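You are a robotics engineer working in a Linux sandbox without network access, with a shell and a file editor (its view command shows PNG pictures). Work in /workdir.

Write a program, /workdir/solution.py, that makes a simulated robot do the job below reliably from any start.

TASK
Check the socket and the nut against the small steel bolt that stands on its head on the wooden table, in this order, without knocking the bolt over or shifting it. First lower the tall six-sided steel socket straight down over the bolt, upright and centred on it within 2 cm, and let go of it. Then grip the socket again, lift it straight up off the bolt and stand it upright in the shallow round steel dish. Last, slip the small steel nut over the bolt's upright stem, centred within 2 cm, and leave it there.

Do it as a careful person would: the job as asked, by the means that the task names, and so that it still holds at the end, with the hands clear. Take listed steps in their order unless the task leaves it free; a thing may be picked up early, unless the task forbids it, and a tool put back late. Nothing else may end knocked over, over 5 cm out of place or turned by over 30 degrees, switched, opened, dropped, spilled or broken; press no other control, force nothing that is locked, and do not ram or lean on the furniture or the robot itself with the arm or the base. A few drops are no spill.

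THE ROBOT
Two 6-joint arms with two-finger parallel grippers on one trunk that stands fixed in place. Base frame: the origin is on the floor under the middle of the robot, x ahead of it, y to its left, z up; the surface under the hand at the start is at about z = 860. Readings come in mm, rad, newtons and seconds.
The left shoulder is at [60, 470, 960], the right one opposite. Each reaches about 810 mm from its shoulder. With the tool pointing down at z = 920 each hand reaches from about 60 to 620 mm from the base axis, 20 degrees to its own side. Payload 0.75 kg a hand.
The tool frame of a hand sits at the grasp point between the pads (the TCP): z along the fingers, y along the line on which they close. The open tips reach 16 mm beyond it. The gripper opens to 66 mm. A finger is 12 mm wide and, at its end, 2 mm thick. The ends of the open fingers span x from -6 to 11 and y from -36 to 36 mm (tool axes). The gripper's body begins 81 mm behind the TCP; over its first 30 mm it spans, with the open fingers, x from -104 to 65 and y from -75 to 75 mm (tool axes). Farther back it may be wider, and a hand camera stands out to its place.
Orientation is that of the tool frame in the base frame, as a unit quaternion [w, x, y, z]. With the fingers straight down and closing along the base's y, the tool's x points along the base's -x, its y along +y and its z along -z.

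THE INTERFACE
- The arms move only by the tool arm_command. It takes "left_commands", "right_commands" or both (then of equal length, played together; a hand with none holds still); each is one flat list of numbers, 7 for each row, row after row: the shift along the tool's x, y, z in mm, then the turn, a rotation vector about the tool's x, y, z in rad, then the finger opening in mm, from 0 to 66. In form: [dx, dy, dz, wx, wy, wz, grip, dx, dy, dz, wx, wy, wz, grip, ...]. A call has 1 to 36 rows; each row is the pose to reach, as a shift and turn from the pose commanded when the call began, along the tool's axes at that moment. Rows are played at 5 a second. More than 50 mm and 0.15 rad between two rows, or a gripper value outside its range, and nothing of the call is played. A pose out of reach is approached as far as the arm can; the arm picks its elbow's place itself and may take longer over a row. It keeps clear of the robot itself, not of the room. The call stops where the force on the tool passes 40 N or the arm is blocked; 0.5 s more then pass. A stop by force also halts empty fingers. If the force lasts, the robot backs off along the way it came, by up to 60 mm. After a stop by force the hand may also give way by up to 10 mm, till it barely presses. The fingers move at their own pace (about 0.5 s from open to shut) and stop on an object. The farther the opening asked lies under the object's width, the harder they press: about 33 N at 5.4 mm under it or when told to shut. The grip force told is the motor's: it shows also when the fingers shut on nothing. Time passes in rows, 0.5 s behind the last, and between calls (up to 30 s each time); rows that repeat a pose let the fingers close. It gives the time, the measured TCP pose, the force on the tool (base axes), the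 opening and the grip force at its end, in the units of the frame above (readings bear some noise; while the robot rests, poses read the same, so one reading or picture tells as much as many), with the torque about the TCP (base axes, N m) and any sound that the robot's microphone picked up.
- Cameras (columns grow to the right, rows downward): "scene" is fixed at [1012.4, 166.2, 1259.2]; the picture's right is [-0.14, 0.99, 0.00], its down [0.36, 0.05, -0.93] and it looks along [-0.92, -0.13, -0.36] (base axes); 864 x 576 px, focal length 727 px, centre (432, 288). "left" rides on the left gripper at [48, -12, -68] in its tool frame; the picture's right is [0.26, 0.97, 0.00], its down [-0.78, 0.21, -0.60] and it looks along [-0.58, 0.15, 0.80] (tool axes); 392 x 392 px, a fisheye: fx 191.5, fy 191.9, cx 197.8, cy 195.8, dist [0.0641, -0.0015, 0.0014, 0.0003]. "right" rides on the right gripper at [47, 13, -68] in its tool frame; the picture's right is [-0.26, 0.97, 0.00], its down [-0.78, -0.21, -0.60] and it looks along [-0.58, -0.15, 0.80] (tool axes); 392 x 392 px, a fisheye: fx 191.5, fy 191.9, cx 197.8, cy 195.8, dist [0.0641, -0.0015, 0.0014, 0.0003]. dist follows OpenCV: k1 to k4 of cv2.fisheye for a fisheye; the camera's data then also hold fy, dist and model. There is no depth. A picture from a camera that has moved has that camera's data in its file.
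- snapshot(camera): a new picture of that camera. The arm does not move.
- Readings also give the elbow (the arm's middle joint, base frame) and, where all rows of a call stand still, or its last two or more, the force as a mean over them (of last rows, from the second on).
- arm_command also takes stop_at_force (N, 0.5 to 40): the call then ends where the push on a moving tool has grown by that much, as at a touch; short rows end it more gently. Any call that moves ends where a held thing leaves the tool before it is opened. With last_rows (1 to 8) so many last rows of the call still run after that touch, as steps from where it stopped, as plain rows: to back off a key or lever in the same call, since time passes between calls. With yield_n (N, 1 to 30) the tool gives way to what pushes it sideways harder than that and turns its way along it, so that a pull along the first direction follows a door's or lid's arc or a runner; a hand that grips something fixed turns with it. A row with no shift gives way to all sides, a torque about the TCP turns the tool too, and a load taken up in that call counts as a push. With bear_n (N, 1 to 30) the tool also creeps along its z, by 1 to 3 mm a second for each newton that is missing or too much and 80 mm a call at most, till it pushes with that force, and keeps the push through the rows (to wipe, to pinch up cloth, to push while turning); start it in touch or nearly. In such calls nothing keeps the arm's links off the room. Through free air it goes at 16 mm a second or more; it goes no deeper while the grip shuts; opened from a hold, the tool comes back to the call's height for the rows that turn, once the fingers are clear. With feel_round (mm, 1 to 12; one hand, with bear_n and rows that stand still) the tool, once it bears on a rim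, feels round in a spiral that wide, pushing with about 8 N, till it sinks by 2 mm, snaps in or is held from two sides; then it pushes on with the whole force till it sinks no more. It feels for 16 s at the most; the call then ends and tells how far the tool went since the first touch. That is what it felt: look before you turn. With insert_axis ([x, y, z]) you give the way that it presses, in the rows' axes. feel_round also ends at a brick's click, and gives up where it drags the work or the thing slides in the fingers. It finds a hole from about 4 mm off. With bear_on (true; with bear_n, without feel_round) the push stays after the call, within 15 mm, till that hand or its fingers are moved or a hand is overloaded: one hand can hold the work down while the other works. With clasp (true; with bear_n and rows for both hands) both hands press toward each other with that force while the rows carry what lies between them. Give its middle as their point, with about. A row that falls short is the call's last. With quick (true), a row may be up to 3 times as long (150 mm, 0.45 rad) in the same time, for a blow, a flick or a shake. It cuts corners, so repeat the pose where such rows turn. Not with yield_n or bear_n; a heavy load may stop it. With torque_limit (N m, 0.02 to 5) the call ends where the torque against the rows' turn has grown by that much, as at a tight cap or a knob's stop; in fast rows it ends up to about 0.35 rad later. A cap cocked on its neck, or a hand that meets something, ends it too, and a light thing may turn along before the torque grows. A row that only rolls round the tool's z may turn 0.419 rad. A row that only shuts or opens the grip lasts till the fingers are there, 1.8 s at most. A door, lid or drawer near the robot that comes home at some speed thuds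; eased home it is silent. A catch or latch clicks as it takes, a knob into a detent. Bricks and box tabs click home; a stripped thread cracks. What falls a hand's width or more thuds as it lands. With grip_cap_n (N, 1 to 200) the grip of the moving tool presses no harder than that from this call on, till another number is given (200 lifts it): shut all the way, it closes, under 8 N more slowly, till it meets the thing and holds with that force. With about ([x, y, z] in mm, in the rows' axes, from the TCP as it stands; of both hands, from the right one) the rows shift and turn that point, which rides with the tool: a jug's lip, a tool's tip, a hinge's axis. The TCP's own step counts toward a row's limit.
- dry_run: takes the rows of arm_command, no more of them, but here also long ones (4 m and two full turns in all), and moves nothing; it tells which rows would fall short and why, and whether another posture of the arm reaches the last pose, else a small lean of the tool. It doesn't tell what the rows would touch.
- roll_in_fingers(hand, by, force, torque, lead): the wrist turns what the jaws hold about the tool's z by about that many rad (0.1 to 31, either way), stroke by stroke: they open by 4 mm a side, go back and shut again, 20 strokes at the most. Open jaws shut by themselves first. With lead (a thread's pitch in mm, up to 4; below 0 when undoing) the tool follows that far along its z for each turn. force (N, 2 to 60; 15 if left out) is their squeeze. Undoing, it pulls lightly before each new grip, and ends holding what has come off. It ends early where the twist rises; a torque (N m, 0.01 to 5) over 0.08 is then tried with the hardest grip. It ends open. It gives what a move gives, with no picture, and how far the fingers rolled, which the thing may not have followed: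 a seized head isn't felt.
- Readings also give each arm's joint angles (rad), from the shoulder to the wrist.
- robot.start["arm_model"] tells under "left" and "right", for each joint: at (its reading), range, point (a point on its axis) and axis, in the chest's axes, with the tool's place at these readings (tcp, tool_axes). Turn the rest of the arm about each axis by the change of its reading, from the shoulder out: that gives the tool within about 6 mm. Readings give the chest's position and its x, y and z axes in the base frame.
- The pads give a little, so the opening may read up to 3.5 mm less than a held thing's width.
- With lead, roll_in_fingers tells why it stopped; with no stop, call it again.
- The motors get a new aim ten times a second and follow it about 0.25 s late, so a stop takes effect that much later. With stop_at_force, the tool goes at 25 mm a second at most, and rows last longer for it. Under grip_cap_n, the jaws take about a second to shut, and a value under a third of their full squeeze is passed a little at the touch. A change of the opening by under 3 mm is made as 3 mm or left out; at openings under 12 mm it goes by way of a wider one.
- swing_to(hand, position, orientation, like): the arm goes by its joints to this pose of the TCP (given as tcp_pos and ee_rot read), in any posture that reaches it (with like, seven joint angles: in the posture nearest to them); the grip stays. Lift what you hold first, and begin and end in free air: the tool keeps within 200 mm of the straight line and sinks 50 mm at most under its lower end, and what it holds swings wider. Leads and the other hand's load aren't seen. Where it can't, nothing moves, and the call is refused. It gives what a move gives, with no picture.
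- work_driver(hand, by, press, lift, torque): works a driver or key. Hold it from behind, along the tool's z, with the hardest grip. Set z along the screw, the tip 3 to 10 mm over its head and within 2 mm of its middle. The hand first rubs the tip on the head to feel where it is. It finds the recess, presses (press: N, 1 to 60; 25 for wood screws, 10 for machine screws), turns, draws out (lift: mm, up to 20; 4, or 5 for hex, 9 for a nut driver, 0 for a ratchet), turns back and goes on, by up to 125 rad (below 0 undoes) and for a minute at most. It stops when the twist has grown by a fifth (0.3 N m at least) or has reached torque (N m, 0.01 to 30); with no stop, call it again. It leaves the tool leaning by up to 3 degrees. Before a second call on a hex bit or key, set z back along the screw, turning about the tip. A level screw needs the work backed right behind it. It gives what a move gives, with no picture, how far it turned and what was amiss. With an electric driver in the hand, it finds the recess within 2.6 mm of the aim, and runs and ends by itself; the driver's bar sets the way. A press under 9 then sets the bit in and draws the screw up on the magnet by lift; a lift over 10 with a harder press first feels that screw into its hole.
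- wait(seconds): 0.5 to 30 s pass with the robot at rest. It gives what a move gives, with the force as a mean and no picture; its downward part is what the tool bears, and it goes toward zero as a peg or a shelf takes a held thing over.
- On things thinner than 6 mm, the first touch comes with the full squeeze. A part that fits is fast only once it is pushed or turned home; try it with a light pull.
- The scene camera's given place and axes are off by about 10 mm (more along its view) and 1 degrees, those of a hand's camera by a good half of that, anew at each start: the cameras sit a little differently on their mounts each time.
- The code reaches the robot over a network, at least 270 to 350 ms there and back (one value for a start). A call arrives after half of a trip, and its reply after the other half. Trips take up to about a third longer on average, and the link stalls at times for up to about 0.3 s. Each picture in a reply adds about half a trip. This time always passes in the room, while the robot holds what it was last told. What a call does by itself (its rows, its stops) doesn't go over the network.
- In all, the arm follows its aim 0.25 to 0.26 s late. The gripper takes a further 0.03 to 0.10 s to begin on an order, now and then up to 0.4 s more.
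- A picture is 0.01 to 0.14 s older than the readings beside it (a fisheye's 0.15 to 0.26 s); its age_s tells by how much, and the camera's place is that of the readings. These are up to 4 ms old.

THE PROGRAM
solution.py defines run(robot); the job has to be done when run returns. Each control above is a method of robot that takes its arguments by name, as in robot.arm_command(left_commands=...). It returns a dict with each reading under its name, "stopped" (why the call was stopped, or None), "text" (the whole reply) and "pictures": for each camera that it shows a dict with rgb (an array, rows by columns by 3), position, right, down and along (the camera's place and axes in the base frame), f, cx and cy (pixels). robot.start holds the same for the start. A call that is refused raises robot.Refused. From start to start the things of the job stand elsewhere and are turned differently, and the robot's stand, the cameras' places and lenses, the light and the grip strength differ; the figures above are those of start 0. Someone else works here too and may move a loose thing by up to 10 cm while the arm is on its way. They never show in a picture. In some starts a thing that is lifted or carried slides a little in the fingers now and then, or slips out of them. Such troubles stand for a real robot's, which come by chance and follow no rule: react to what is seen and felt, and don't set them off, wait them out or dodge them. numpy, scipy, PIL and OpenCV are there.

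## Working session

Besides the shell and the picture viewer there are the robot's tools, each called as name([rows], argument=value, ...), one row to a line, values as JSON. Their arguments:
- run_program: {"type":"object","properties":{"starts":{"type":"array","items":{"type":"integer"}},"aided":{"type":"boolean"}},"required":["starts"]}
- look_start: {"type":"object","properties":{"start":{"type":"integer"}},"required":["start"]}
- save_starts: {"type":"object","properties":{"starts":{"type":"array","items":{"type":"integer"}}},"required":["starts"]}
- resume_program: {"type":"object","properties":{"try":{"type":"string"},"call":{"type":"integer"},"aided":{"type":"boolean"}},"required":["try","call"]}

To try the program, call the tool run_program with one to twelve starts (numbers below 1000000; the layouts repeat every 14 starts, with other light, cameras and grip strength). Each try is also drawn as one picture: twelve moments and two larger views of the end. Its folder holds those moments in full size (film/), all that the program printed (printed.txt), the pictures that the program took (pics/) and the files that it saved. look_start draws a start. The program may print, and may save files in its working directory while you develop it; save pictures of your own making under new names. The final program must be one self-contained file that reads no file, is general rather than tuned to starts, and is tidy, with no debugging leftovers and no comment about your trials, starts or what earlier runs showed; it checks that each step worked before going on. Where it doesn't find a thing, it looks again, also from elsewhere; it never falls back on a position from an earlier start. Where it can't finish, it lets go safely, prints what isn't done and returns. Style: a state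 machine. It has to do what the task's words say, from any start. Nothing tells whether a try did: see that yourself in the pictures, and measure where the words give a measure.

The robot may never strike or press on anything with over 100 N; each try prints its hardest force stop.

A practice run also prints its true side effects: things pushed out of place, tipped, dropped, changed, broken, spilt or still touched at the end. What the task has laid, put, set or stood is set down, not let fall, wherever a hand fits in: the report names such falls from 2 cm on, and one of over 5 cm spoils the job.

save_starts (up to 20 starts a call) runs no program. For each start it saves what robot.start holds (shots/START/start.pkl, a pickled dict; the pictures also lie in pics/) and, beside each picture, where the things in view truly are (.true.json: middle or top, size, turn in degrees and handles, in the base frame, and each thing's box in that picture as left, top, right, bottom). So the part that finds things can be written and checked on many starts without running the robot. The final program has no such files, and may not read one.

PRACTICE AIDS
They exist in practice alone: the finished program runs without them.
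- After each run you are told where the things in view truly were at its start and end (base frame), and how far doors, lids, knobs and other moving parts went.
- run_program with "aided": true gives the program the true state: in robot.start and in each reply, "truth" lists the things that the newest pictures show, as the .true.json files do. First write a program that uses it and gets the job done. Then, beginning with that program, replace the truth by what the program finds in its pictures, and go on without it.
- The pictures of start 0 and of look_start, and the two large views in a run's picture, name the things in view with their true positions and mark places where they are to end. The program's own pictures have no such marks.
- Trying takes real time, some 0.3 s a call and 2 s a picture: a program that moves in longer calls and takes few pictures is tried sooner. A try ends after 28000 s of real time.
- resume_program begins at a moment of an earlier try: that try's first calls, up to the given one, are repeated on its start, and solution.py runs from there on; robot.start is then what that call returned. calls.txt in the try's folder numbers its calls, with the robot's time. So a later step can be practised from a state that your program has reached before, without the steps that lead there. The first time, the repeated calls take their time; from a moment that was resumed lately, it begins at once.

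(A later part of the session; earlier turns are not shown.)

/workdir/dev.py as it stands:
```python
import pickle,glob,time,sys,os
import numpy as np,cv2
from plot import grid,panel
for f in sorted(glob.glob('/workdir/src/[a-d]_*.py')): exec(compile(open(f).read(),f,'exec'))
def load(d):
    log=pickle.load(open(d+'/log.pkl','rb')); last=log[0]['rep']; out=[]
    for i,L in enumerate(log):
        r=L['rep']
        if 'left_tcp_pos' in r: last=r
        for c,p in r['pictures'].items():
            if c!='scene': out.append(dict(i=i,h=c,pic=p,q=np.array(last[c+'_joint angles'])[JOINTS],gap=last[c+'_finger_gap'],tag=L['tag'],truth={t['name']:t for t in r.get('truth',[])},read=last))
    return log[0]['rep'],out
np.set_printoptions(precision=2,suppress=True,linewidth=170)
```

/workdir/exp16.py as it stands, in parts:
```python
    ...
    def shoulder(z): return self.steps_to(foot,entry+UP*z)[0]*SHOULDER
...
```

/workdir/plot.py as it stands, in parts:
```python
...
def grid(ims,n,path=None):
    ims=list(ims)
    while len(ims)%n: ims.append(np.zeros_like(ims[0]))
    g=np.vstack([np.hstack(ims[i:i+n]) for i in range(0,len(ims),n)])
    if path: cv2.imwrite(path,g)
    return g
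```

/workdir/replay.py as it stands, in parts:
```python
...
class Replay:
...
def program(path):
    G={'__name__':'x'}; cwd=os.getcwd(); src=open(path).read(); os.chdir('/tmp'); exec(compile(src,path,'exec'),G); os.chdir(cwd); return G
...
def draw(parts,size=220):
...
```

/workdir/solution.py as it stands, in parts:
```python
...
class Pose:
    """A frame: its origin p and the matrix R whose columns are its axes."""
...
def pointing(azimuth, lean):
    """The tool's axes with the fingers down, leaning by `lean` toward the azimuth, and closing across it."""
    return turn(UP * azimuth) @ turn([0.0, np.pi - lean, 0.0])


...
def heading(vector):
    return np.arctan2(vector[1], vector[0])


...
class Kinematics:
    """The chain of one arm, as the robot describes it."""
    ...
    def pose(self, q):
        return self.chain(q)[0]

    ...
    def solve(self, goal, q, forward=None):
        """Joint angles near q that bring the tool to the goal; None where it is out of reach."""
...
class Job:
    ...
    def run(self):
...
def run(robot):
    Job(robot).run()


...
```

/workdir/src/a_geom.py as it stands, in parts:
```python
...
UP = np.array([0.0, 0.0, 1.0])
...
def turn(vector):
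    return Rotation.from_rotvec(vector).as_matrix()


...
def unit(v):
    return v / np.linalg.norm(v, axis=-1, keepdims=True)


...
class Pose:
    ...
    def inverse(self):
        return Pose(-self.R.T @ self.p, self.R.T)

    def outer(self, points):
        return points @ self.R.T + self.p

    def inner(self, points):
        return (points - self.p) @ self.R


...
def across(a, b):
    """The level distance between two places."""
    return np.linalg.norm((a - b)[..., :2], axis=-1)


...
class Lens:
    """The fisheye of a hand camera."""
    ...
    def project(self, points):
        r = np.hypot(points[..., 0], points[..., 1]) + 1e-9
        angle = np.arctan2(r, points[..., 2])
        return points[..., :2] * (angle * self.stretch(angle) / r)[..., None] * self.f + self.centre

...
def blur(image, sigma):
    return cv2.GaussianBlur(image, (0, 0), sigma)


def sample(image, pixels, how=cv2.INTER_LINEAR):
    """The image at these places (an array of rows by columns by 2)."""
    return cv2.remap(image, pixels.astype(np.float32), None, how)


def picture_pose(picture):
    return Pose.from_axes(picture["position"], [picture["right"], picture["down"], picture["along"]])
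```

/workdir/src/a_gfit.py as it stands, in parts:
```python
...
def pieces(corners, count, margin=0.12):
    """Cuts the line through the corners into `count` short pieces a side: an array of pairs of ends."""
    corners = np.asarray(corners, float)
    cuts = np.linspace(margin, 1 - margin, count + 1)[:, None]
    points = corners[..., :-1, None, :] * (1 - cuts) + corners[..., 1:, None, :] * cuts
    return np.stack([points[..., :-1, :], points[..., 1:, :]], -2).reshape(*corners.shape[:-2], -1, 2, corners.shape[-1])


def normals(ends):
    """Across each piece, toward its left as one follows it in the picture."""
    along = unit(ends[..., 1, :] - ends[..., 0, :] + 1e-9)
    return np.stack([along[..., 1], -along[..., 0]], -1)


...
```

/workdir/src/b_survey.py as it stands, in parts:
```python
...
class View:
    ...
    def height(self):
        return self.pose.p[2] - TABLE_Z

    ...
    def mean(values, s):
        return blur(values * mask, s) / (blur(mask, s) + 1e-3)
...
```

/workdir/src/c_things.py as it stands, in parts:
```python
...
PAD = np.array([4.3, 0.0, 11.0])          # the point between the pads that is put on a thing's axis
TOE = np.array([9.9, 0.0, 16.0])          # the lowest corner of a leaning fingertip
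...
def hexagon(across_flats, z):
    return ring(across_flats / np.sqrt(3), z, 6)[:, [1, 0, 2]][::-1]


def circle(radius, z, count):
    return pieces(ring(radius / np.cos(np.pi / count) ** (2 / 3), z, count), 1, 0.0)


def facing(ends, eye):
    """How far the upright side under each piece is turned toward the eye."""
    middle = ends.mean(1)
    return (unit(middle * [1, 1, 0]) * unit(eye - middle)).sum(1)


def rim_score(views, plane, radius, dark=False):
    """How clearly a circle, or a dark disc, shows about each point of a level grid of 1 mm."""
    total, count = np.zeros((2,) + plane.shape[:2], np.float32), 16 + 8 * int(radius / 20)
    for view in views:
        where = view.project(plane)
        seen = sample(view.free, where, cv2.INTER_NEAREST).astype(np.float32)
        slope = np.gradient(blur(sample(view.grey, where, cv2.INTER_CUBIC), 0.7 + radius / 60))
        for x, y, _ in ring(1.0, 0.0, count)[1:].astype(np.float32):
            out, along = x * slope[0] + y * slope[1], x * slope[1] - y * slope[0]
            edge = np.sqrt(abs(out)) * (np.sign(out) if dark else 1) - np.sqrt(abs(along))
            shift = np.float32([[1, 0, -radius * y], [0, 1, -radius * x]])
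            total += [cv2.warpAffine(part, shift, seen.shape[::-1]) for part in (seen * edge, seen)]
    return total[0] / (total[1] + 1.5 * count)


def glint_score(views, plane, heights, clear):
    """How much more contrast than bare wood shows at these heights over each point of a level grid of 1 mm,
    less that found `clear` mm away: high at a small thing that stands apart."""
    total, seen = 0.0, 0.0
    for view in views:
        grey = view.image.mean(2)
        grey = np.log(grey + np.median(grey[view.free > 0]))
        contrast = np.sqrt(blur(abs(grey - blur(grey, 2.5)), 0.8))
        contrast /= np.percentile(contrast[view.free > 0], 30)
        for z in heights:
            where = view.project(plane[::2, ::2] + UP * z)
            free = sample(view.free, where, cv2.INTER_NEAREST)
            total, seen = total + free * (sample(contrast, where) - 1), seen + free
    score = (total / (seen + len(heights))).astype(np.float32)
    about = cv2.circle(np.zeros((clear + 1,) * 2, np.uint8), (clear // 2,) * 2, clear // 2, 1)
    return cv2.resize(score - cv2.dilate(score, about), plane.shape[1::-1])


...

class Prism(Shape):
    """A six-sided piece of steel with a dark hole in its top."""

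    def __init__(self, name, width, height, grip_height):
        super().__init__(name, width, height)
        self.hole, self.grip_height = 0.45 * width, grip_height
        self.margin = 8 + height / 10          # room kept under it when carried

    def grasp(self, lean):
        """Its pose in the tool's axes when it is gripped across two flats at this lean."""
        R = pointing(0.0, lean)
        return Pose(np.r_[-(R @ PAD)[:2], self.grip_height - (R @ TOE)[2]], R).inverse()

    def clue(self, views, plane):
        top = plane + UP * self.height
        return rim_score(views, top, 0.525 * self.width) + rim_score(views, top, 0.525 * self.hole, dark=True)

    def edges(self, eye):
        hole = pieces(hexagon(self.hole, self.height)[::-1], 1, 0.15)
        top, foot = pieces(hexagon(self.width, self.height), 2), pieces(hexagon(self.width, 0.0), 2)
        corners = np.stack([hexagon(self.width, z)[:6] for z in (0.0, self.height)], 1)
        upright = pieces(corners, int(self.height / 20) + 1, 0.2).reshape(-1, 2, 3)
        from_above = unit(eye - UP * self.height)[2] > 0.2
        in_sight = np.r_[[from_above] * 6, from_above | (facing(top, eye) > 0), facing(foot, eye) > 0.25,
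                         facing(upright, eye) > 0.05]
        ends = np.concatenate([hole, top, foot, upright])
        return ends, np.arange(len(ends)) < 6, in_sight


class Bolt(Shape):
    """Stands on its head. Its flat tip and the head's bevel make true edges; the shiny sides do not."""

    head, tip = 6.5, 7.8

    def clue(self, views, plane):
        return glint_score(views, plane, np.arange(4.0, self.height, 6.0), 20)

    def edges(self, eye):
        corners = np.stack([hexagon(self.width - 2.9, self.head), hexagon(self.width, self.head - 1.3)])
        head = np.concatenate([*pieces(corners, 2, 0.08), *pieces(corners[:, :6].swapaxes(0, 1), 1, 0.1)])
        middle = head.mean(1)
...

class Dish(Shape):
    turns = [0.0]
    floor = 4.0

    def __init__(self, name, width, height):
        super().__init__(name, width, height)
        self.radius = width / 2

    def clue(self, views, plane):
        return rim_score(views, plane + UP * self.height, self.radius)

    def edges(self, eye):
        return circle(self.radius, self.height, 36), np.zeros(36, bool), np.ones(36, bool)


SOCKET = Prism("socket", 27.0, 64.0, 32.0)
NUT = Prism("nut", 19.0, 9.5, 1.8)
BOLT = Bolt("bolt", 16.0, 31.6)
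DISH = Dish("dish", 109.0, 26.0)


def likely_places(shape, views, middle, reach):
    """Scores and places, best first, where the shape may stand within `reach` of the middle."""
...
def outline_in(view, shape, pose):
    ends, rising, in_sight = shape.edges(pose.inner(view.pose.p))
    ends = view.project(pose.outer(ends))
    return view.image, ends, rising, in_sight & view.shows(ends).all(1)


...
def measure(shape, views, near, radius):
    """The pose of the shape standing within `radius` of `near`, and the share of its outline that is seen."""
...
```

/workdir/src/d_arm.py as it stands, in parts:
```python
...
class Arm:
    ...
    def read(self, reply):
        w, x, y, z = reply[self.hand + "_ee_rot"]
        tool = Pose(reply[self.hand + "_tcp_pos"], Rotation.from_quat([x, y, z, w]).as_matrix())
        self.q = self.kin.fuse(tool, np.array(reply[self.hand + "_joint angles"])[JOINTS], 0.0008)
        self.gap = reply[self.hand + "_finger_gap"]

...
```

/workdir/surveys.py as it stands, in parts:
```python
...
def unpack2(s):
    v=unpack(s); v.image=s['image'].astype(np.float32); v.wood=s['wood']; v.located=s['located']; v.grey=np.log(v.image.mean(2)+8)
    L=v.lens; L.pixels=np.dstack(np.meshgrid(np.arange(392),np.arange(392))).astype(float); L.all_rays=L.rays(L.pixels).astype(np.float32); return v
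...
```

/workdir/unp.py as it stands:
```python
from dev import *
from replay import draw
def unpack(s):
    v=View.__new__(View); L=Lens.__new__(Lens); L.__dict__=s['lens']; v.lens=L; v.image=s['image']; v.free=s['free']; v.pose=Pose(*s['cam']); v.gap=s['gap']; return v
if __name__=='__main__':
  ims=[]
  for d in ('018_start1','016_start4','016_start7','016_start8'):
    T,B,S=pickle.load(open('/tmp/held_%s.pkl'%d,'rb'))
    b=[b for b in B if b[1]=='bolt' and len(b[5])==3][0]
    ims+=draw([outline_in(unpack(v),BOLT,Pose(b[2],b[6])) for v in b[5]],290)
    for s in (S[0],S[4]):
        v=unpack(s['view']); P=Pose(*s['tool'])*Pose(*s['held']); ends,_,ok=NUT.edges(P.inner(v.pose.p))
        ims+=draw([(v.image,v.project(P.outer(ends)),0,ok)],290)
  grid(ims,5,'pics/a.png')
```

```bash
cd /workdir && grep -n "==\|TROUBLE\|spot" runs/023_start2/notes.txt | cut -c1-230 | head -50; cat shots/2/pics/000_scene.true.json | head -c 1800
```

```text
1:== begin 1 None [('deep', [240, 59, 892], 0), ('bolt', [358, 15, 876], 0), ('part', [454, -20, 873], 0), ('nut', [341, -211, 865], 0)]
2:== survey 3 None [('deep', [240, 59, 892], 0), ('bolt', [358, 15, 876], 0), ('part', [454, -20, 873], 0), ('nut', [341, -211, 865], 0)]
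20:== find 26 left [('deep', [240, 59, 892], 0), ('bolt', [358, 15, 876], 0), ('part', [454, -20, 873], 0), ('nut', [341, -211, 865], 0)]
25:spot bolt [346.79  10.86 860.  ] [-7.97  0.1   0.  ] [0.52 0.73 0.28 0.17 0.4 ] [  2.   0.  95.  88. 127.]
30:spot socket [228.49  56.16 860.  ] [-7.93 -2.25  0.  ] [0.43 0.89 0.08 0.5  0.47] [  8.   0. 127. 139. 127.]
31:== take 35 left [('deep', [240, 59, 892], 0), ('bolt', [358, 15, 876], 0), ('part', [454, -20, 873], 0), ('nut', [341, -211, 865], 0)]
51:== bring 48 left [('deep', [241, 58, 905], 2), ('bolt', [358, 15, 876], 0), ('part', [454, -20, 873], 0), ('nut', [341, -211, 865], 0)]
55:TROUBLE the socket has slid in the fingers [276.41  36.35 922.14]
56:== recover 50 left [('deep', [285, 43, 893], 1), ('bolt', [358, 15, 876], 0), ('part', [454, -20, 873], 0), ('nut', [341, -211, 865], 0)]
68:== find 64 left [('deep', [279, 47, 892], 0), ('bolt', [358, 15, 876], 0), ('part', [454, -20, 873], 0), ('nut', [341, -211, 865], 0)]
73:spot bolt [346.3   11.04 860.  ] [-0.49  0.17  0.  ] [0.57 0.59 0.42 0.47 0.34] [  0.   0.  88. 162.  87.]
74:TROUBLE the bolt is not seen where it was expected [321.11   4.9  974.14]
75:== recover 68 left [('deep', [279, 47, 892], 0), ('bolt', [358, 15, 876], 0), ('part', [454, -20, 873], 0), ('nut', [341, -211, 865], 0)]
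76:== find 69 left [('deep', [279, 47, 892], 0), ('bolt', [358, 15, 876], 0), ('part', [454, -20, 873], 0), ('nut', [341, -211, 865], 0)]
82:spot bolt [ 574.31 -162.98  860.  ] [-26.45  62.26   0.  ] [0.32 0.5  0.25 0.31 0.27] [ 68.   0.  57.  19. 138.]
83:TROUBLE the bolt is not seen where it was expected [ 604.58 -250.35 1045.2 ]
84:== recover 75 right [('deep', [279, 47, 892], 0), ('bolt', [358, 15, 876], 0), ('part', [454, -20, 873], 0), ('nut', [341, -211, 865], 0)]
85:== find 76 right [('deep', [279, 47, 892], 0), ('bolt', [358, 15, 876], 0), ('part', [454, -20, 873], 0), ('nut', [341, -211, 865], 0)]
90:spot bolt [ 309.92 -283.65  860.  ] [4.16 1.58 0.  ] [0.58 0.46 0.38 0.33 0.43] [ 0. 78. 56. 32. 57.]
91:TROUBLE the bolt is not seen where it was expected [ 312.7  -310.83 1060.67]
92:== recover 81 right [('deep', [279, 47, 892], 0), ('bolt', [358, 15, 876], 0), ('part', [454, -20, 873], 0), ('nut', [341, -211, 865], 0)]
93:== find 82 right [('deep', [279, 47, 892], 0), ('bolt', [358, 15, 876], 0), ('part', [454, -20, 873], 0), ('nut', [341, -211, 865], 0)]
94:== survey 82 right [('deep', [279, 47, 892], 0), ('bolt', [358, 15, 876], 0), ('part', [454, -20, 873], 0), ('nut', [341, -211, 865], 0)]
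111:== find 107 left [('deep', [279, 47, 892], 0), ('bolt', [358, 15, 876], 0), ('part', [454, -20, 873], 0), ('nut', [341, -211, 865], 0)]
116:spot bolt [346.13  11.61 860.  ] [-8.64 -1.16  0.  ] [0.42 0.59 0.23 0.25 0.4 ] [ 2.  0. 90. 47. 86.]
117:TROUBLE the bolt is not seen where it was expected [328.05   5.87 972.87]
118:== recover 111 left [('deep', [279, 47, 892], 0), ('bolt', [358, 15, 876], 0), ('part', [454, -20, 873], 0), ('nut', [341, -211, 865], 0)]
119:== find 112 left [('deep', [279, 47, 892], 0), ('bolt', [358, 15, 876], 0), ('part', [454, -20, 873], 0), ('nut', [341, -211, 865], 0)]
125:spot bolt [ 266.87 -314.49  860.  ] [ -5.89 -21.25   0.  ] [0.35 0.38 0.43 0.42 0.37] [ 25. 117.   0.  78.  42.]
126:TROUBLE the bolt is not seen where it was expected [ 281.02 -318.57 1059.72]
127:== recover 118 right [('deep', [279, 47, 892], 0), ('bolt', [358, 15, 876], 0), ('part', [454, -20, 873], 0), ('nut', [341, -211, 865], 0)]
128:== find 119 right [('deep', [279, 47, 892], 0), ('bolt', [358, 15, 876], 0), ('part', [454, -20, 873], 0), ('nut', [341, -211, 865], 0)]
133:spot bolt [ 336.19 -209.35  860.  ] [33.42 69.89  0.  ] [0.28 0.58 0.55 0.37 0.4 ] [ 75.   0. 116. 135.  83.]
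134:TROUBLE the bolt is not seen where it was expected [ 310.78 -307.09 1057.49]
135:== recover 123 right [('deep', [279, 47, 892], 0), ('bolt', [358, 15, 876], 0), ('part', [454, -20, 873], 0), ('nut', [341, -211, 865], 0)]
136:== find 124 right [('deep', [279, 47, 892], 0), ('bolt', [358, 15, 876], 0), ('part', [454, -20, 873], 0), ('nut', [341, -211, 865], 0)]
137:== survey 124 right [('deep', [279, 47, 892], 0), ('bolt', [358, 15, 876], 0), ('part', [454, -20, 873], 0), ('nut', [341, -211, 865], 0)]
154:== find 149 left [('deep', [279, 47, 892], 0), ('bolt', [358, 15, 876], 0), ('part', [454, -20, 873], 0), ('nut', [341, -211, 865], 0)]
159:spot bolt [345.65  10.86 860.  ] [-9.11 -3.9   0.  ] [0.38 0.67 0.25 0.38 0.26] [ 4.  0. 89. 92. 57.]
164:spot socket [267.41  44.15 860.  ] [-3.53  4.1   0.93] [0.92 0.92 0.25 0.31 0.48] [  0.   0. 110. 113. 124.]
165:== take 157 left [('deep', [279, 47, 892], 0), ('bolt', [358, 15, 876], 0), ('part', [454, -20, 873], 0), ('nut', [341, -211, 865], 0)]
184:== bring 170 left [('deep', [279, 48, 905], 0), ('bolt', [358, 15, 876], 0), ('part', [454, -20, 873], 0), ('nut', [341, -211, 865], 0)]
186:TROUBLE the left arm stopped in row 7 (left hand): the held thing left the tool; the commanded pose is now the measured one [324.25 -16.35 954.59]
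187:== recover 173 left [('deep', [278, -42, 874], 90), ('bolt', [358, 15, 876], 0), ('part', [454, -20, 873], 0), ('nut', [341, -211, 865], 0)]
189:== find 175 left [('deep', [278, -42, 874], 90), ('bolt', [358, 15, 876], 0), ('part', [454, -20, 873], 0), ('nut', [341, -211, 865], 0)]
194:spot bolt [345.34  10.69 860.  ] [-0.31 -0.17  0.  ] [0.63 0.61 0.28 0.39 0.39] [  0.   0.  99.  98. 167.]
199:spot socket [204.37  35.51 860.  ] [-119.     49.99    0.  ] [0.28 0.08 0.42 0.25 0.33] [132.  37.   0.  73.  46.]
200:TROUBLE the socket is not seen where it was expected [297.46 -16.86 990.47]
201:== recover 183 left [('deep', [278, -42, 874], 90), ('bolt', [358, 15, 876], 0), ('part', [454, -20, 873], 0), ('nut', [341, -211, 865], 0)]
202:== find 184 left [('deep', [278, -42, 874], 90), ('bolt', [358, 15, 876], 0), ('part', [454, -20, 873], 0), ('nut', [341, -211, 865], 0)]
{"time_s": 0.0, "things": [{"name": "deep plug socket", "centre": [240.0, 59.0, 892.0], "size": [32.0, 27.0, 64.0], "yaw": -17.0, "tilt": 0, "foot_top_z": [860.0, 924.0], "box": [508, 356, 545, 430]}, {"name": "bolt", "centre": [358.0, 15.0, 876.0], "size": [18.0, 16.0, 32.0], "yaw": -158.0, "tilt": 0, "foot_top_z": [860.0, 891.0], "box": [387, 414, 405, 449]}, {"name": "parts dish", "centre": [454.0, -20.0, 873.0], "size": [112.0, 109.0, 26.0], "yaw": 99.0, "tilt": 0, "foot_top_z": [860.0, 886.0], "box": [217, 404, 346, 501]}, {"name": "nut", "centre": [341.0, -211.0, 865.0], "size": [22.0, 19.0, 10.0], "yaw": -177.0, "tilt": 0, "foot_top_z": [860.0, 870.0], "box": [288, 320, 309, 337]}, {"name": "two-cycle oil bottle cap", "centre": [500.0, -300.0, 1004.0], "size": [41.0, 41.0, 16.0], "yaw": -90.0, "tilt": 0, "foot_top_z": [996.0, 1012.0], "box": [84, 210, 130, 241]}, {"name": "mixing cup", "centre": [300.0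, -300.0, 911.0], "size": [84.0, 82.0, 100.0], "yaw": -90.0, "tilt": 1, "foot_top_z": [860.0, 962.0], "box": [252, 202, 326, 306]}, {"name": "two-cycle oil bottle", "centre": [500.0, -300.0, 935.0], "size": [72.0, 72.0, 150.0], "yaw": -90.0, "tilt": 0, "foot_top_z": [860.0, 1010.0], "box": [78, 233, 167, 360]}, {"name": "shop rag", "centre": [302.0, -372.0, 865.0], "corners": [[339.0, -417.0, 863.0], [333.0, -323.0, 865.0], [262.0, -323.0, 861.0], [260.0, -413.0, 861.0]], "top_z": 878.0, "own_corners": [[342.0, -358.0, 861.0], [337.0, -355.0, 862.0], [327.0, -353.0, 861.0], [333.0, -323.0, 865.0]], "lies_open": 0.33, "box": [227, 250, 263, 288]}, {"name": "coolant bottle cap", "centre": [560.0, -410.0, 1004.0], "size": [41.0, 41.0, 16.0], "yaw": -90.0, "tilt": 0, "foot_top_z": [996.0, 1012.0], "box": [0, 191, 43, 219]}, {"name": "coolant overflow tank", "centre": [6
```

```bash
cd /workdir && python - <<'E'
from dev import *
st,P=load('runs/023_start2')
P=[p for p in P if p['i']>168]
print([(p['i'],p['h'],p['tag']) for p in P][:14])
ims=[np.ascontiguousarray(p['pic']['rgb'][...,::-1]) for p in P[:6]]
st,Q=load('runs/023_start1')
ims+=[np.ascontiguousarray(p['pic']['rgb'][...,::-1]) for p in Q if p['i'] in(171,177,178,179)][:2]
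grid(ims,4,'pics/a.png')
print(P[3]['truth'].get('deep plug socket'))
E
sed -n 180,200p runs/023_start2/notes.txt | cut -c1-200; tail -30 runs/023_start2/printed.txt | cut -c1-300
```

```text
[(169, 'left', 'take'), (176, 'left', 'find'), (178, 'left', 'find'), (180, 'left', 'find'), (182, 'left', 'find'), (188, 'right', 'find'), (190, 'right', 'find'), (193, 'right', 'find'), (195, 'right', 'find'), (200, 'left', 'find'), (202, 'left', 'find'), (205, 'left', 'find'), (208, 'left', 'find'), (211, 'left', 'take')]
{'name': 'deep plug socket', 'centre': [278.0, -42.0, 874.0], 'size': [32.0, 27.0, 64.0], 'yaw': -154.0, 'tilt': 90, 'foot_top_z': [860.0, 887.0]}
gripped 27.0 [ -1.13   0.34  -0.57  -1.87 -16.12 -26.64]
rise [-0.68  0.01 12.69]
held socket [-0.01 -0.08  0.01 -3.01 -1.63 -5.7 ] 0.76
look [209.29  84.01 987.35] True
== bring 170 left [('deep', [279, 48, 905], 0), ('bolt', [358, 15, 876], 0), ('part', [454, -20, 873], 0), ('nut', [341, -211, 865], 0)]
move over [268.6   43.45 921.75] [326.18 -19.86 954.84] [(0, 63), (3, 63), (3, 95), (-1, 95)]
TROUBLE the left arm stopped in row 7 (left hand): the held thing left the tool; the commanded pose is now the measured one [324.25 -16.35 954.59]
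== recover 173 left [('deep', [278, -42, 874], 90), ('bolt', [358, 15, 876], 0), ('part', [454, -20, 873], 0), ('nut', [341, -211, 865], 0)]
rise [-0.85  0.65 11.55]
== find 175 left [('deep', [278, -42, 874], 90), ('bolt', [358, 15, 876], 0), ('part', [454, -20, 873], 0), ('nut', [341, -211, 865], 0)]
move over [323.28 -15.97 965.17] [361.6   32.55 975.8 ] []
look [ 314.2    86.72 1043.68] True
move over [359.72  33.07 976.49] [319.14   6.15 975.8 ] []
look [ 272.88   59.91 1046.33] True
spot bolt [345.34  10.69 860.  ] [-0.31 -0.17  0.  ] [0.63 0.61 0.28 0.39 0.39] [  0.   0.  99.  98. 167.]
move over [318.77   6.5  979.19] [340.56   6.24 992.  ] []
look [ 295.57   63.15 1056.66] True
move over [339.45   5.19 992.  ] [296.62 -17.63 992.  ] []
look [ 253.86   40.86 1055.53] True
spot socket [204.37  35.51 860.  ] [-119.     49.99    0.  ] [0.28 0.08 0.42 0.25 0.33] [132.  37.   0.  73.  46.]
TROUBLE the socket is not seen where it was expected [297.46 -16.86 990.47]
Trouble: the socket has slid in the fingers.
Trouble: the bolt is not seen where it was expected.
Trouble: the bolt is not seen where it was expected.
Trouble: the bolt is not seen where it was expected.
Trouble: the bolt is not seen where it was expected.
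Trouble: the bolt is not seen where it was expected.
Trouble: the bolt is not seen where it was expected.
Trouble: the left arm stopped in row 7 (left hand): the held thing left the tool; the commanded pose is now the measured one.
Trouble: the socket is not seen where it was expected.
Trouble: the socket is not seen where it was expected.
Trouble: the socket is not seen where it was expected.
Trouble: the socket is not seen where it was expected.
Trouble: the socket is not seen where it was expected.
Trouble: the socket is not seen where it was expected.
Not done: lower the socket over the bolt.
Not done: stand the socket in the dish.
Not done: slip the nut over the bolt.
```

View /workdir/pics/a.png

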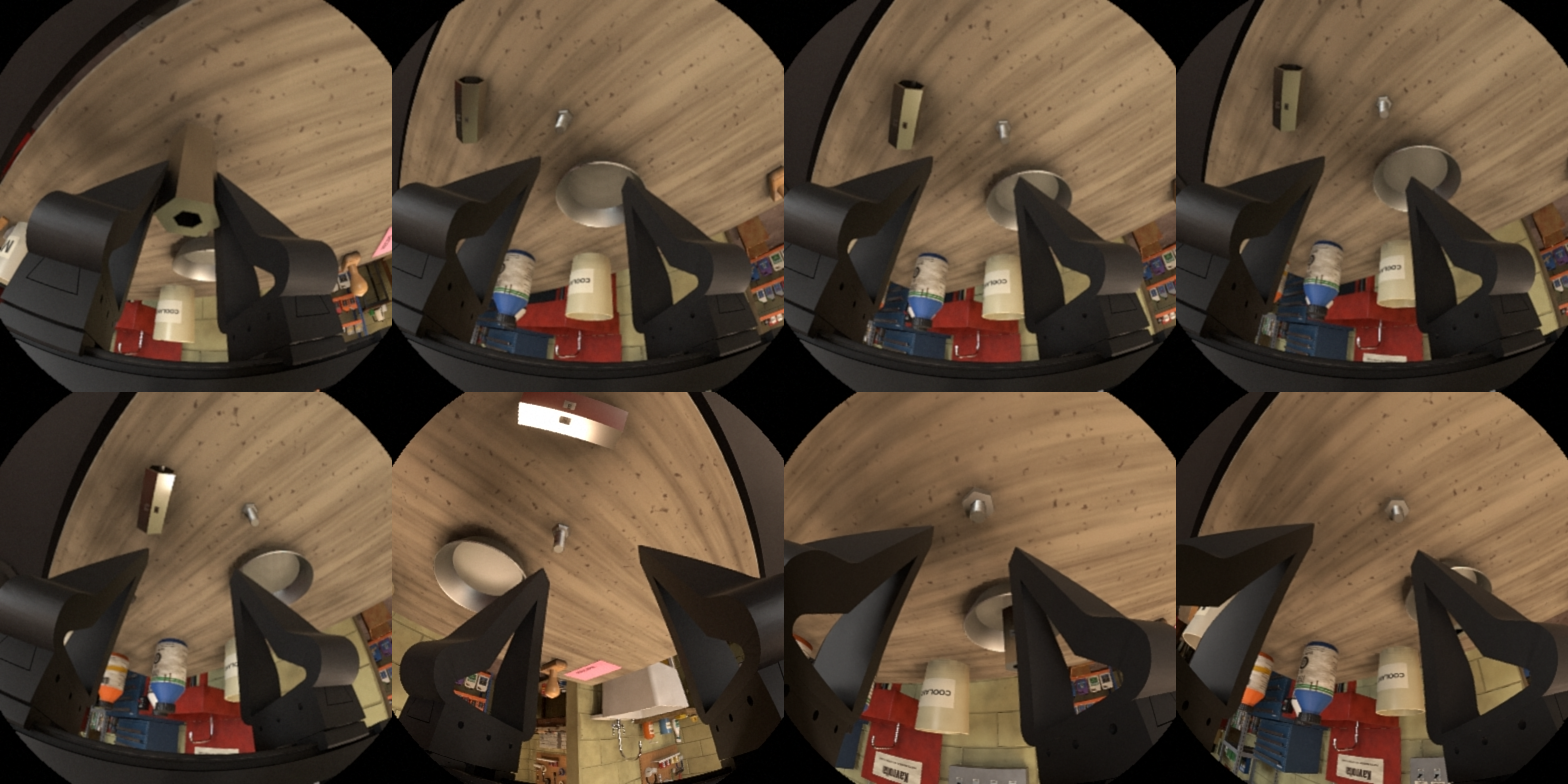

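```bash
cd /workdir && python - <<'E'
from dev import *
st,P=load('runs/023_start2')
P=[p for p in P if p['i']>174 and 'deep plug socket' in p['truth']]
print(len(P))
ims=[]
for p in P:
    L=Lens(p['pic']); c=L.project(picture_pose(p['pic']).inner(np.array([278.,-42,874])))
    if not(30<c[0]<360 and 10<c[1]<300): continue
    A=np.array([[3,0,150-3*c[0]],[0,3,150-3*c[1]]])
    o=cv2.warpAffine(np.ascontiguousarray(p['pic']['rgb'][...,::-1]),A,(300,300),flags=cv2.INTER_CUBIC)
    o=(255*(o/255.)**0.6).astype(np.uint8)
    cv2.putText(o,f"{p['i']} {p['h'][0]} {np.round(p['pic']['position']).astype(int)}",(2,12),0,0.4,(0,255,0))
    ims.append(o)
print(len(ims))
grid(ims[:15],5,'pics/a.png')
E
```

```text
37
22
```

View /workdir/pics/a.png

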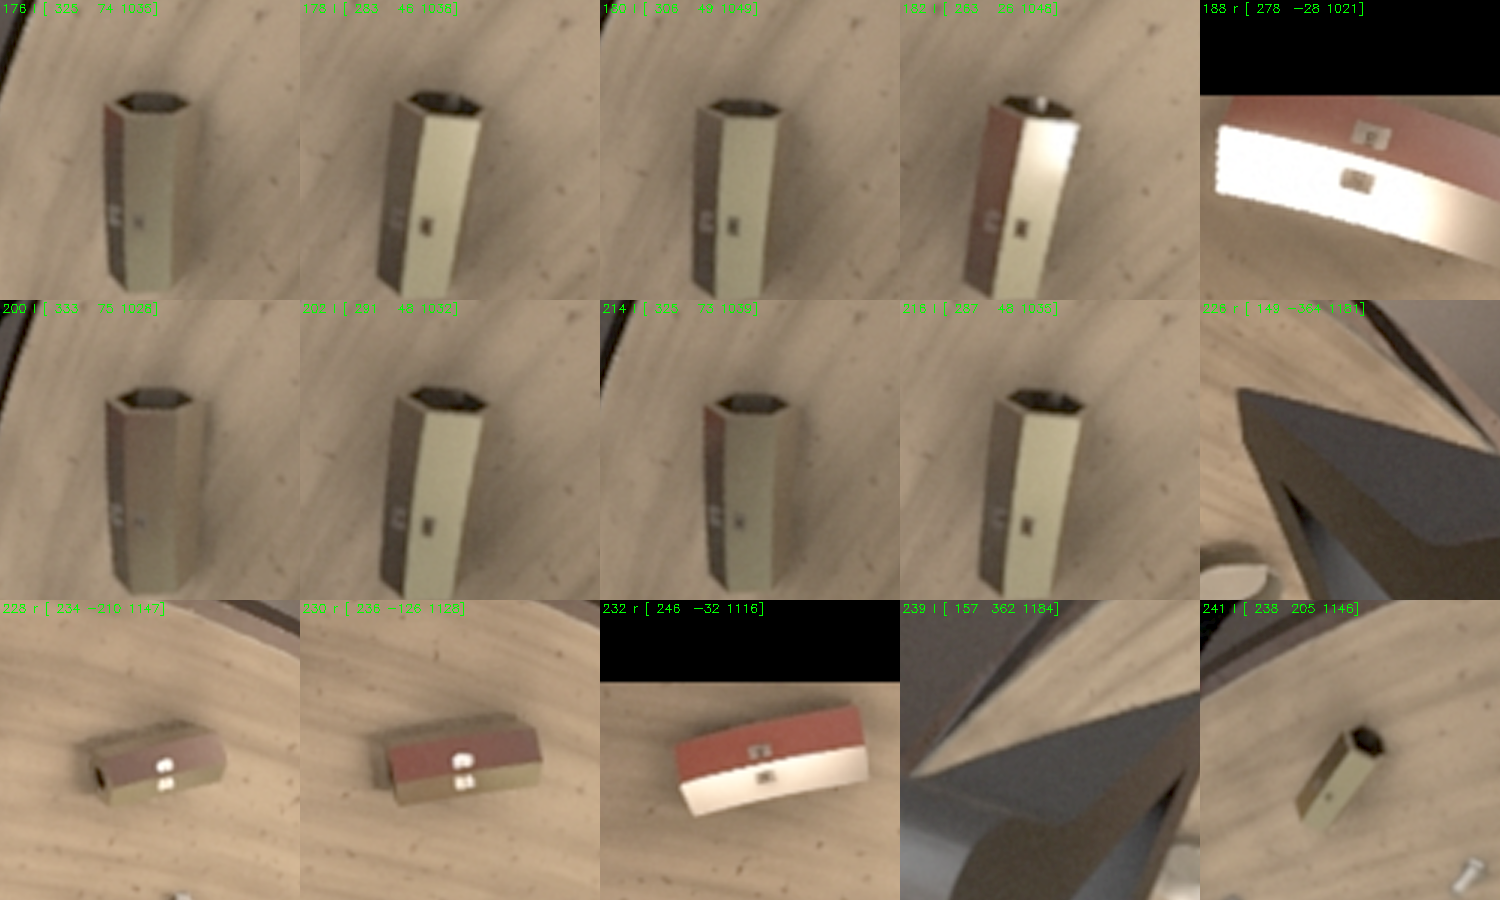

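```bash
cd /workdir && cat > t_views.py <<'E'
"""python t_views.py runs/NNN_startS -> /tmp/views_NNN_startS.pkl: every located view with tag, truth and places"""
from replay import *
def pack(v): return dict(image=v.image.round().astype(np.uint8),free=v.free,wood=v.wood,cam=(v.pose.p,v.pose.R),gap=v.gap,lens=v.lens.__dict__|{'pixels':0,'all_rays':0},located=v.located)
for d in sys.argv[1:]:
    os.chdir('/workdir'); G=program(d+'/solution.py'); out=[]
    look=G['Hand'].look
    def hook(self,*a,**k):
        v=look(self,*a,**k); r=self.robot
        out.append(dict(i=len(r.log)-1,hand=self.hand,tag=r.tag,view=pack(v),truth=dict(r.known),places={s.name:(p.p.copy(),p.R) for s,p in self.places.items()},
            tool=(self.tool().p,self.tool().R),load=self.load and self.load.name,held=self.load and (self.held.p,self.held.R))); return v
    G['Hand'].look=hook; G['print']=lambda *a,**k:0
    r=Replay(d); os.chdir('/tmp')
    try: G['Job'](G['Recorder'](r)).run()
    except End: pass
    pickle.dump(out,open('/tmp/views_%s.pkl'%d[5:],'wb')); print(d,len(out))
E
(python t_views.py runs/023_start1 & python t_views.py runs/023_start2; wait) 2>&1 | tail -5
cat > t_right.py <<'E'
from dev import *
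st=pickle.load(open('shots/0/start.pkl','rb'))
K={h:Kinematics(st,h) for h in('left','right')}
print(K['left'].limits.round(2).tolist())
def reach(k,pose,bend=0.6):
    side=np.sign(k.shoulder[1]); q=k.solve(pose,np.array([-side*heading(pose.p-k.shoulder),0.5,1.5,0,0.9,0]))
    return q is not None and q[2]>bend and q[4]>0.25 and abs(q[5])<2.6
for s in range(14):
    T={t['name']:t for t in json.load(open(f'shots/{s}/pics/000_scene.true.json'))['things']} if (json:=__import__('json')) else 0
    b=np.array(T['bolt']['centre']); b[2]=880; row=''
    for psi in np.radians(np.arange(0,360,20)):   # direction toward the foot
        c=''
        for h,k in K.items():
            ok=any(reach(k,Pose(b,pointing(az,l))) for az,l in((psi,0.72),(psi+np.pi,-0.65)))
            c+=h[0] if ok else '-'
        row+=c+' '
    print(s,b[:2],row,[T[n]['centre'][:2] for n in('deep plug socket','nut','parts dish') if n in T])
E
python t_right.py
```

```text
runs/023_start2 105
runs/023_start1 104
[[-3.05, 3.05], [-1.82, 1.22], [0.03, 3.11], [-3.05, 3.05], [-1.83, 2.2], [-3.05, 3.05]]
0 [346. -11.] lr lr -r -- -r -r -r -r -r -- -- l- l- l- l- -- lr lr  [[301.0, 215.0], [255.0, -118.0], [477.0, 74.0]]
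1 [343.  87.] lr lr lr lr lr lr -r -- l- l- l- l- l- l- l- -- l- l-  [[290.0, 157.0], [300.0, -4.0], [474.0, 79.0]]
2 [358.  15.] lr lr lr -r -r -r -r -r -- -- l- l- l- l- l- -- l- lr  [[240.0, 59.0], [341.0, -211.0], [454.0, -20.0]]
3 [409.  -2.] lr lr -r -r -r -r -r -- -- -- -- -- l- l- l- l- l- lr  [[292.0, 88.0], [292.0, -113.0], [603.0, 54.0]]
4 [419. -63.] lr -r -- -r -r -r -r -r -- -- -- -- -- l- l- l- lr lr  [[356.0, 108.0], [358.0, -134.0], [561.0, 67.0]]
5 [437.  11.] lr lr -r -r -r -r -r -- -- -- -- -- l- l- l- l- l- lr  [[339.0, 191.0], [402.0, -104.0], [541.0, 128.0]]
6 [555.   6.] l- -r -r -r -r -- -- -- -- -- -- -- -- -- l- l- l- l-  [[450.0, 173.0], [432.0, -64.0], [644.0, 153.0]]
7 [425. -17.] lr lr -r -r -r -r -r -- -- -- -- -- l- l- l- l- l- lr  [[292.0, 103.0], [321.0, -88.0], [574.0, 65.0]]
8 [480. -60.] -r -r -r -r -r -r -r -- -- -- -- -- -- -- l- l- lr lr  [[307.0, 48.0], [311.0, -93.0], [437.0, 123.0]]
9 [384. 198.] l- l- l- l- l- l- l- l- l- l- l- l- l- l- l- l- -- l-  [[310.0, 218.0], [310.0, 68.0], [549.0, 84.0]]
10 [315.  -3.] lr lr lr -- -r -r -r -r -r -- l- l- l- l- l- -- lr lr  [[245.0, 217.0], [263.0, -50.0], [496.0, 173.0]]
11 [376.  53.] lr lr lr lr -r -r -r -- -- -- l- l- l- l- l- -- l- l-  [[310.0, 168.0], [226.0, -54.0], [576.0, 159.0]]
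12 [ 389. -114.] -r -r -- -r -r -r -r -r -r -r -- -- -- l- lr lr lr lr  [[344.0, 106.0], [256.0, -174.0], [390.0, 252.0]]
13 [408. -41.] lr -r -r -r -r -r -r -r -- -- -- -- l- l- l- l- lr lr  [[278.0, -3.0], [365.0, -116.0], [440.0, 180.0]]
```

```bash
cd /workdir && python - <<'E'
import re
s=open('src/c_things.py').read()
old=s[s.index("def rim_score("):s.index("def glint_score(")]
new='''def rim_score(views, plane, rim, sigma, dark=False):
    """How clearly a level rim (in pieces), or a dark patch within it, shows about each point of a level grid of 1 mm."""
    total, middles = np.zeros((2,) + plane.shape[:2], np.float32), rim.mean(1)
    for view in views:
        where = view.project(plane + UP * middles[0, 2])
        seen = sample(view.free, where, cv2.INTER_NEAREST).astype(np.float32)
        slope = np.gradient(blur(sample(view.grey, where, cv2.INTER_CUBIC), sigma))
        for middle, (x, y) in zip(middles, normals(rim[..., :2]).astype(np.float32)):
            out, along = x * slope[0] + y * slope[1], x * slope[1] - y * slope[0]
            edge = np.sqrt(abs(out)) * (np.sign(out) if dark else 1) - np.sqrt(abs(along))
            shift = np.float32([[1, 0, -middle[1]], [0, 1, -middle[0]]])
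            total += [cv2.warpAffine(part, shift, seen.shape[::-1]) for part in (seen * edge, seen)]
    return total[0] / (total[1] + 1.5 * len(rim))


'''
s=s.replace(old,new)
old=s[s.index("class Prism(Shape)"):s.index("class Dish(Shape)")]
new='''class Prism(Shape):
    """A six-sided piece of steel with a dark hole in its top and a dark bore in its foot."""

    def __init__(self, name, width, height, bore, grip_height):
        super().__init__(name, width, height)
        self.hole, self.bore, self.grip_height = 0.45 * width, bore, grip_height
        self.margin = 8 + height / 10          # room kept under it when carried

    def grasp(self, lean):
        """Its pose in the tool's axes when it is gripped across two flats at this lean."""
        R = pointing(0.0, lean)
        return Pose(np.r_[-(R @ PAD)[:2], self.grip_height - (R @ TOE)[2]], R).inverse()

    def clue(self, views, plane):
        return (rim_score(views, plane, circle(0.525 * self.width, self.height, 16), 0.95)
                + rim_score(views, plane, circle(0.525 * self.hole, self.height, 16), 0.8, dark=True))

    def edges(self, eye, turned=0.05):
        holes = [pieces(hexagon(self.hole, self.height)[::-1], 1, 0.15), pieces(hexagon(self.bore, 0.0), 1, 0.15)]
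        top, foot = pieces(hexagon(self.width, self.height), 2), pieces(hexagon(self.width, 0.0), 2)
        corners = np.stack([hexagon(self.width, z)[:6] for z in (0.0, self.height)], 1)
        upright = pieces(corners, int(self.height / 20) + 1, 0.2).reshape(-1, 2, 3)
        above, below = unit(eye - UP * self.height)[2] > 0.2, unit(eye)[2] < -0.2
        in_sight = np.r_[[above] * 6, [below] * 6, above | (facing(top, eye) > 0), below | (facing(foot, eye) > 0.25),
                         facing(upright, eye) > turned]
        ends = np.concatenate([*holes, top, foot, upright])
        return ends, np.arange(len(ends)) < 12, in_sight


class Fallen(Shape):
    """A prism on its side. Here the origin is under its middle, and x runs from its foot to its top."""

    turns = np.radians(np.arange(0.0, 360.0, 2.0))

    def __init__(self, prism):
        super().__init__("fallen " + prism.name, prism.width, prism.width)
        self.prism, self.inside = prism, Pose([-prism.height / 2, 0.0, prism.width / 2], turn([0.0, np.pi / 2, 0.0]))

    def clue(self, views, plane):
        x, y = self.prism.height / 2, self.prism.radius / 2
        corners = np.array([[x, y], [-x, y], [-x, -y], [x, -y], [x, y]])
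        sides = pieces(np.column_stack([corners, np.full(5, self.height)]), 4, 0.0)[[0, 1, 2, 3, 5, 8, 9, 10, 11, 13]]
        return np.max([rim_score(views, plane, sides @ turn(UP * yaw).T, 1.2) for yaw in self.turns[:90:4]], 0)

    def edges(self, eye):
        ends, rising, in_sight = self.prism.edges(self.inside.inner(eye), -0.35)
        ends = self.inside.outer(ends)
        return ends, rising, in_sight & (ends[..., 2].max(1) > 1)


class Bolt(Shape):
    """Stands on its head. Its flat tip and the head's bevel make true edges; the shiny sides do not."""

    head, tip = 6.5, 7.8

    def clue(self, views, plane):
        return glint_score(views, plane, np.arange(4.0, self.height, 6.0), 20)

    def past_stem(self, ends, eye):
        """Which pieces the stem does not hide from the eye."""
        middle = ends.mean(1)
        ray = eye - middle
        nearest = -(middle * ray)[:, :2].sum(1) / (ray[:, :2] ** 2).sum(1)
        nearest = np.clip(nearest, 0, (self.height - middle[:, 2]) / ray[:, 2])
        return np.linalg.norm((middle + ray * nearest[:, None])[:, :2], axis=1) > self.tip / 2 + 1

    def edges(self, eye):
        corners = np.stack([hexagon(self.width - 2.9, self.head), hexagon(self.width, self.head - 1.3)])
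        head = np.concatenate([*pieces(corners, 2, 0.08), *pieces(corners[:, :6].swapaxes(0, 1), 1, 0.1)])
        turned = facing(head, eye) > np.repeat([-1.0, 0.1], [12, 18])
        ends = np.concatenate([circle(self.tip / 2, self.height, 10), head])
        return ends, np.zeros(len(ends), bool), np.r_[[True] * 10, self.past_stem(head, eye) & turned]


class Seated(Shape):
    """The nut on the bolt's head, partly hidden by the stem."""

    def edges(self, eye):
        ends, rising, in_sight = NUT.edges(eye)
        return ends, rising, in_sight & ~rising & BOLT.past_stem(ends + UP * BOLT.head, eye + UP * BOLT.head)


'''
s=s.replace(old,new)
s=s.replace("return rim_score(views, plane + UP * self.height, self.radius)","return rim_score(views, plane, circle(self.radius, self.height, 32), 1.6)")
s=s.replace('''SOCKET = Prism("socket", 27.0, 64.0, 32.0)
NUT = Prism("nut", 19.0, 9.5, 1.8)
''','''SOCKET = Prism("socket", 27.0, 64.0, 21.0, 32.0)
NUT = Prism("nut", 19.0, 9.5, 8.5, 1.8)
''').replace('''DISH = Dish("dish", 109.0, 26.0)
''','''DISH = Dish("dish", 109.0, 26.0)
SEATED = Seated("nut on the bolt", NUT.width, NUT.height)
FALLEN = {prism: Fallen(prism) for prism in (SOCKET, NUT)}
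''')
open('src/c_things.py','w').write(s)
E
cat > vw.py <<'E'
from surveys import *
def views(d):
    V=pickle.load(open(f'/tmp/views_{d}.pkl','rb'))
    for e in V: e['v']=unpack2(e['view'])
    return V
note=lambda *a:0
E
cat > t_x.py <<'E'
from vw import *
V=views('023_start1'); ims=[]
for k,e in enumerate(V):
    if e['hand']!='left' or e['load']: continue
    b=np.array([345.2,82.8,860.]); v=e['v']
    if across(v.pose.p,b)>130 or v.height()>220: continue
    on=e['truth']['nut']['centre'][2]==871 and e['i']>160
    if e['truth']['deep plug socket']['centre'][0] in(342,343): continue
    P,m=measure(SEATED,[v],b+UP*6.5,0.); Q,n=measure(BOLT,[v],b,0.)
    print(e['i'],on,round(v.height()),round(across(v.pose.p,b)),'seated %.2f'%m,(P.p-b)[:2],round(np.degrees(heading(P.R[:,0]))%60),'bolt %.2f'%n,(Q.p-b)[:2])
    if len(ims)<10: ims+=draw([outline_in(v,SEATED,P)],200)
grid(ims,5,'pics/a.png')
E
python t_x.py | head -24
```

```text
28 False 172 66 seated 0.75 [-1.42 -1.54] 14 bolt 0.80 [-0.63  0.04]
30 False 172 72 seated 0.60 [ 0.39 -0.06] 23 bolt 0.69 [-0.3   0.48]
113 False 154 90 seated 0.00 [-1.5 -1.5] 0 bolt 0.00 [-1.5 -1.5]
115 False 177 65 seated 0.60 [1.55 0.93] 19 bolt 0.68 [ 0.12 -0.3 ]
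117 False 177 69 seated 0.44 [1.79 0.62] 1 bolt 0.62 [ 0.07 -0.14]
119 False 163 64 seated 0.53 [ 2.1  -1.47] 4 bolt 0.83 [-0.14  0.05]
121 False 164 115 seated 0.56 [ 0.46 -0.81] 10 bolt 0.77 [-0.21  0.02]
123 False 113 62 seated 0.00 [-1.5 -1.5] 0 bolt 0.00 [-1.5 -1.5]
125 False 88 60 seated 0.00 [-1.5 -1.5] 0 bolt 0.00 [-1.5 -1.5]
128 False 78 62 seated 0.00 [-1.5 -1.5] 0 bolt 0.00 [-1.5 -1.5]
171 True 137 47 seated 0.77 [-0.16  0.52] 23 bolt 0.65 [0.27 1.02]
176 True 176 64 seated 0.93 [-0.36  0.64] 23 bolt 0.46 [1.39 1.14]
178 True 175 68 seated 0.86 [-0.29  0.63] 24 bolt 0.58 [-0.11  0.69]
180 True 169 66 seated 1.00 [-0.2   0.66] 24 bolt 0.58 [0.49 1.11]
182 True 171 69 seated 0.67 [-0.19  0.61] 23 bolt 0.50 [-0.26  0.4 ]
185 True 174 65 seated 0.87 [-0.26  0.61] 21 bolt 0.38 [0.96 1.17]
187 True 175 70 seated 0.73 [-0.33  0.65] 21 bolt 0.65 [-0.39  0.7 ]
292 True 216 116 seated 0.00 [-1.5 -1.5] 0 bolt 0.00 [-1.5 -1.5]/workdir/replay.py:25: RuntimeWarning: invalid value encountered in divide
  o=cv2.warpAffine(im[...,::-1].copy(),A,(size,size),flags=cv2.INTER_CUBIC); o=np.clip(255*(np.maximum(o,0)/np.percentile(o,99))**0.7,0,255).astype(np.uint8)
/workdir/replay.py:25: RuntimeWarning: invalid value encountered in cast
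  o=cv2.warpAffine(im[...,::-1].copy(),A,(size,size),flags=cv2.INTER_CUBIC); o=np.clip(255*(np.maximum(o,0)/np.percentile(o,99))**0.7,0,255).astype(np.uint8)
```

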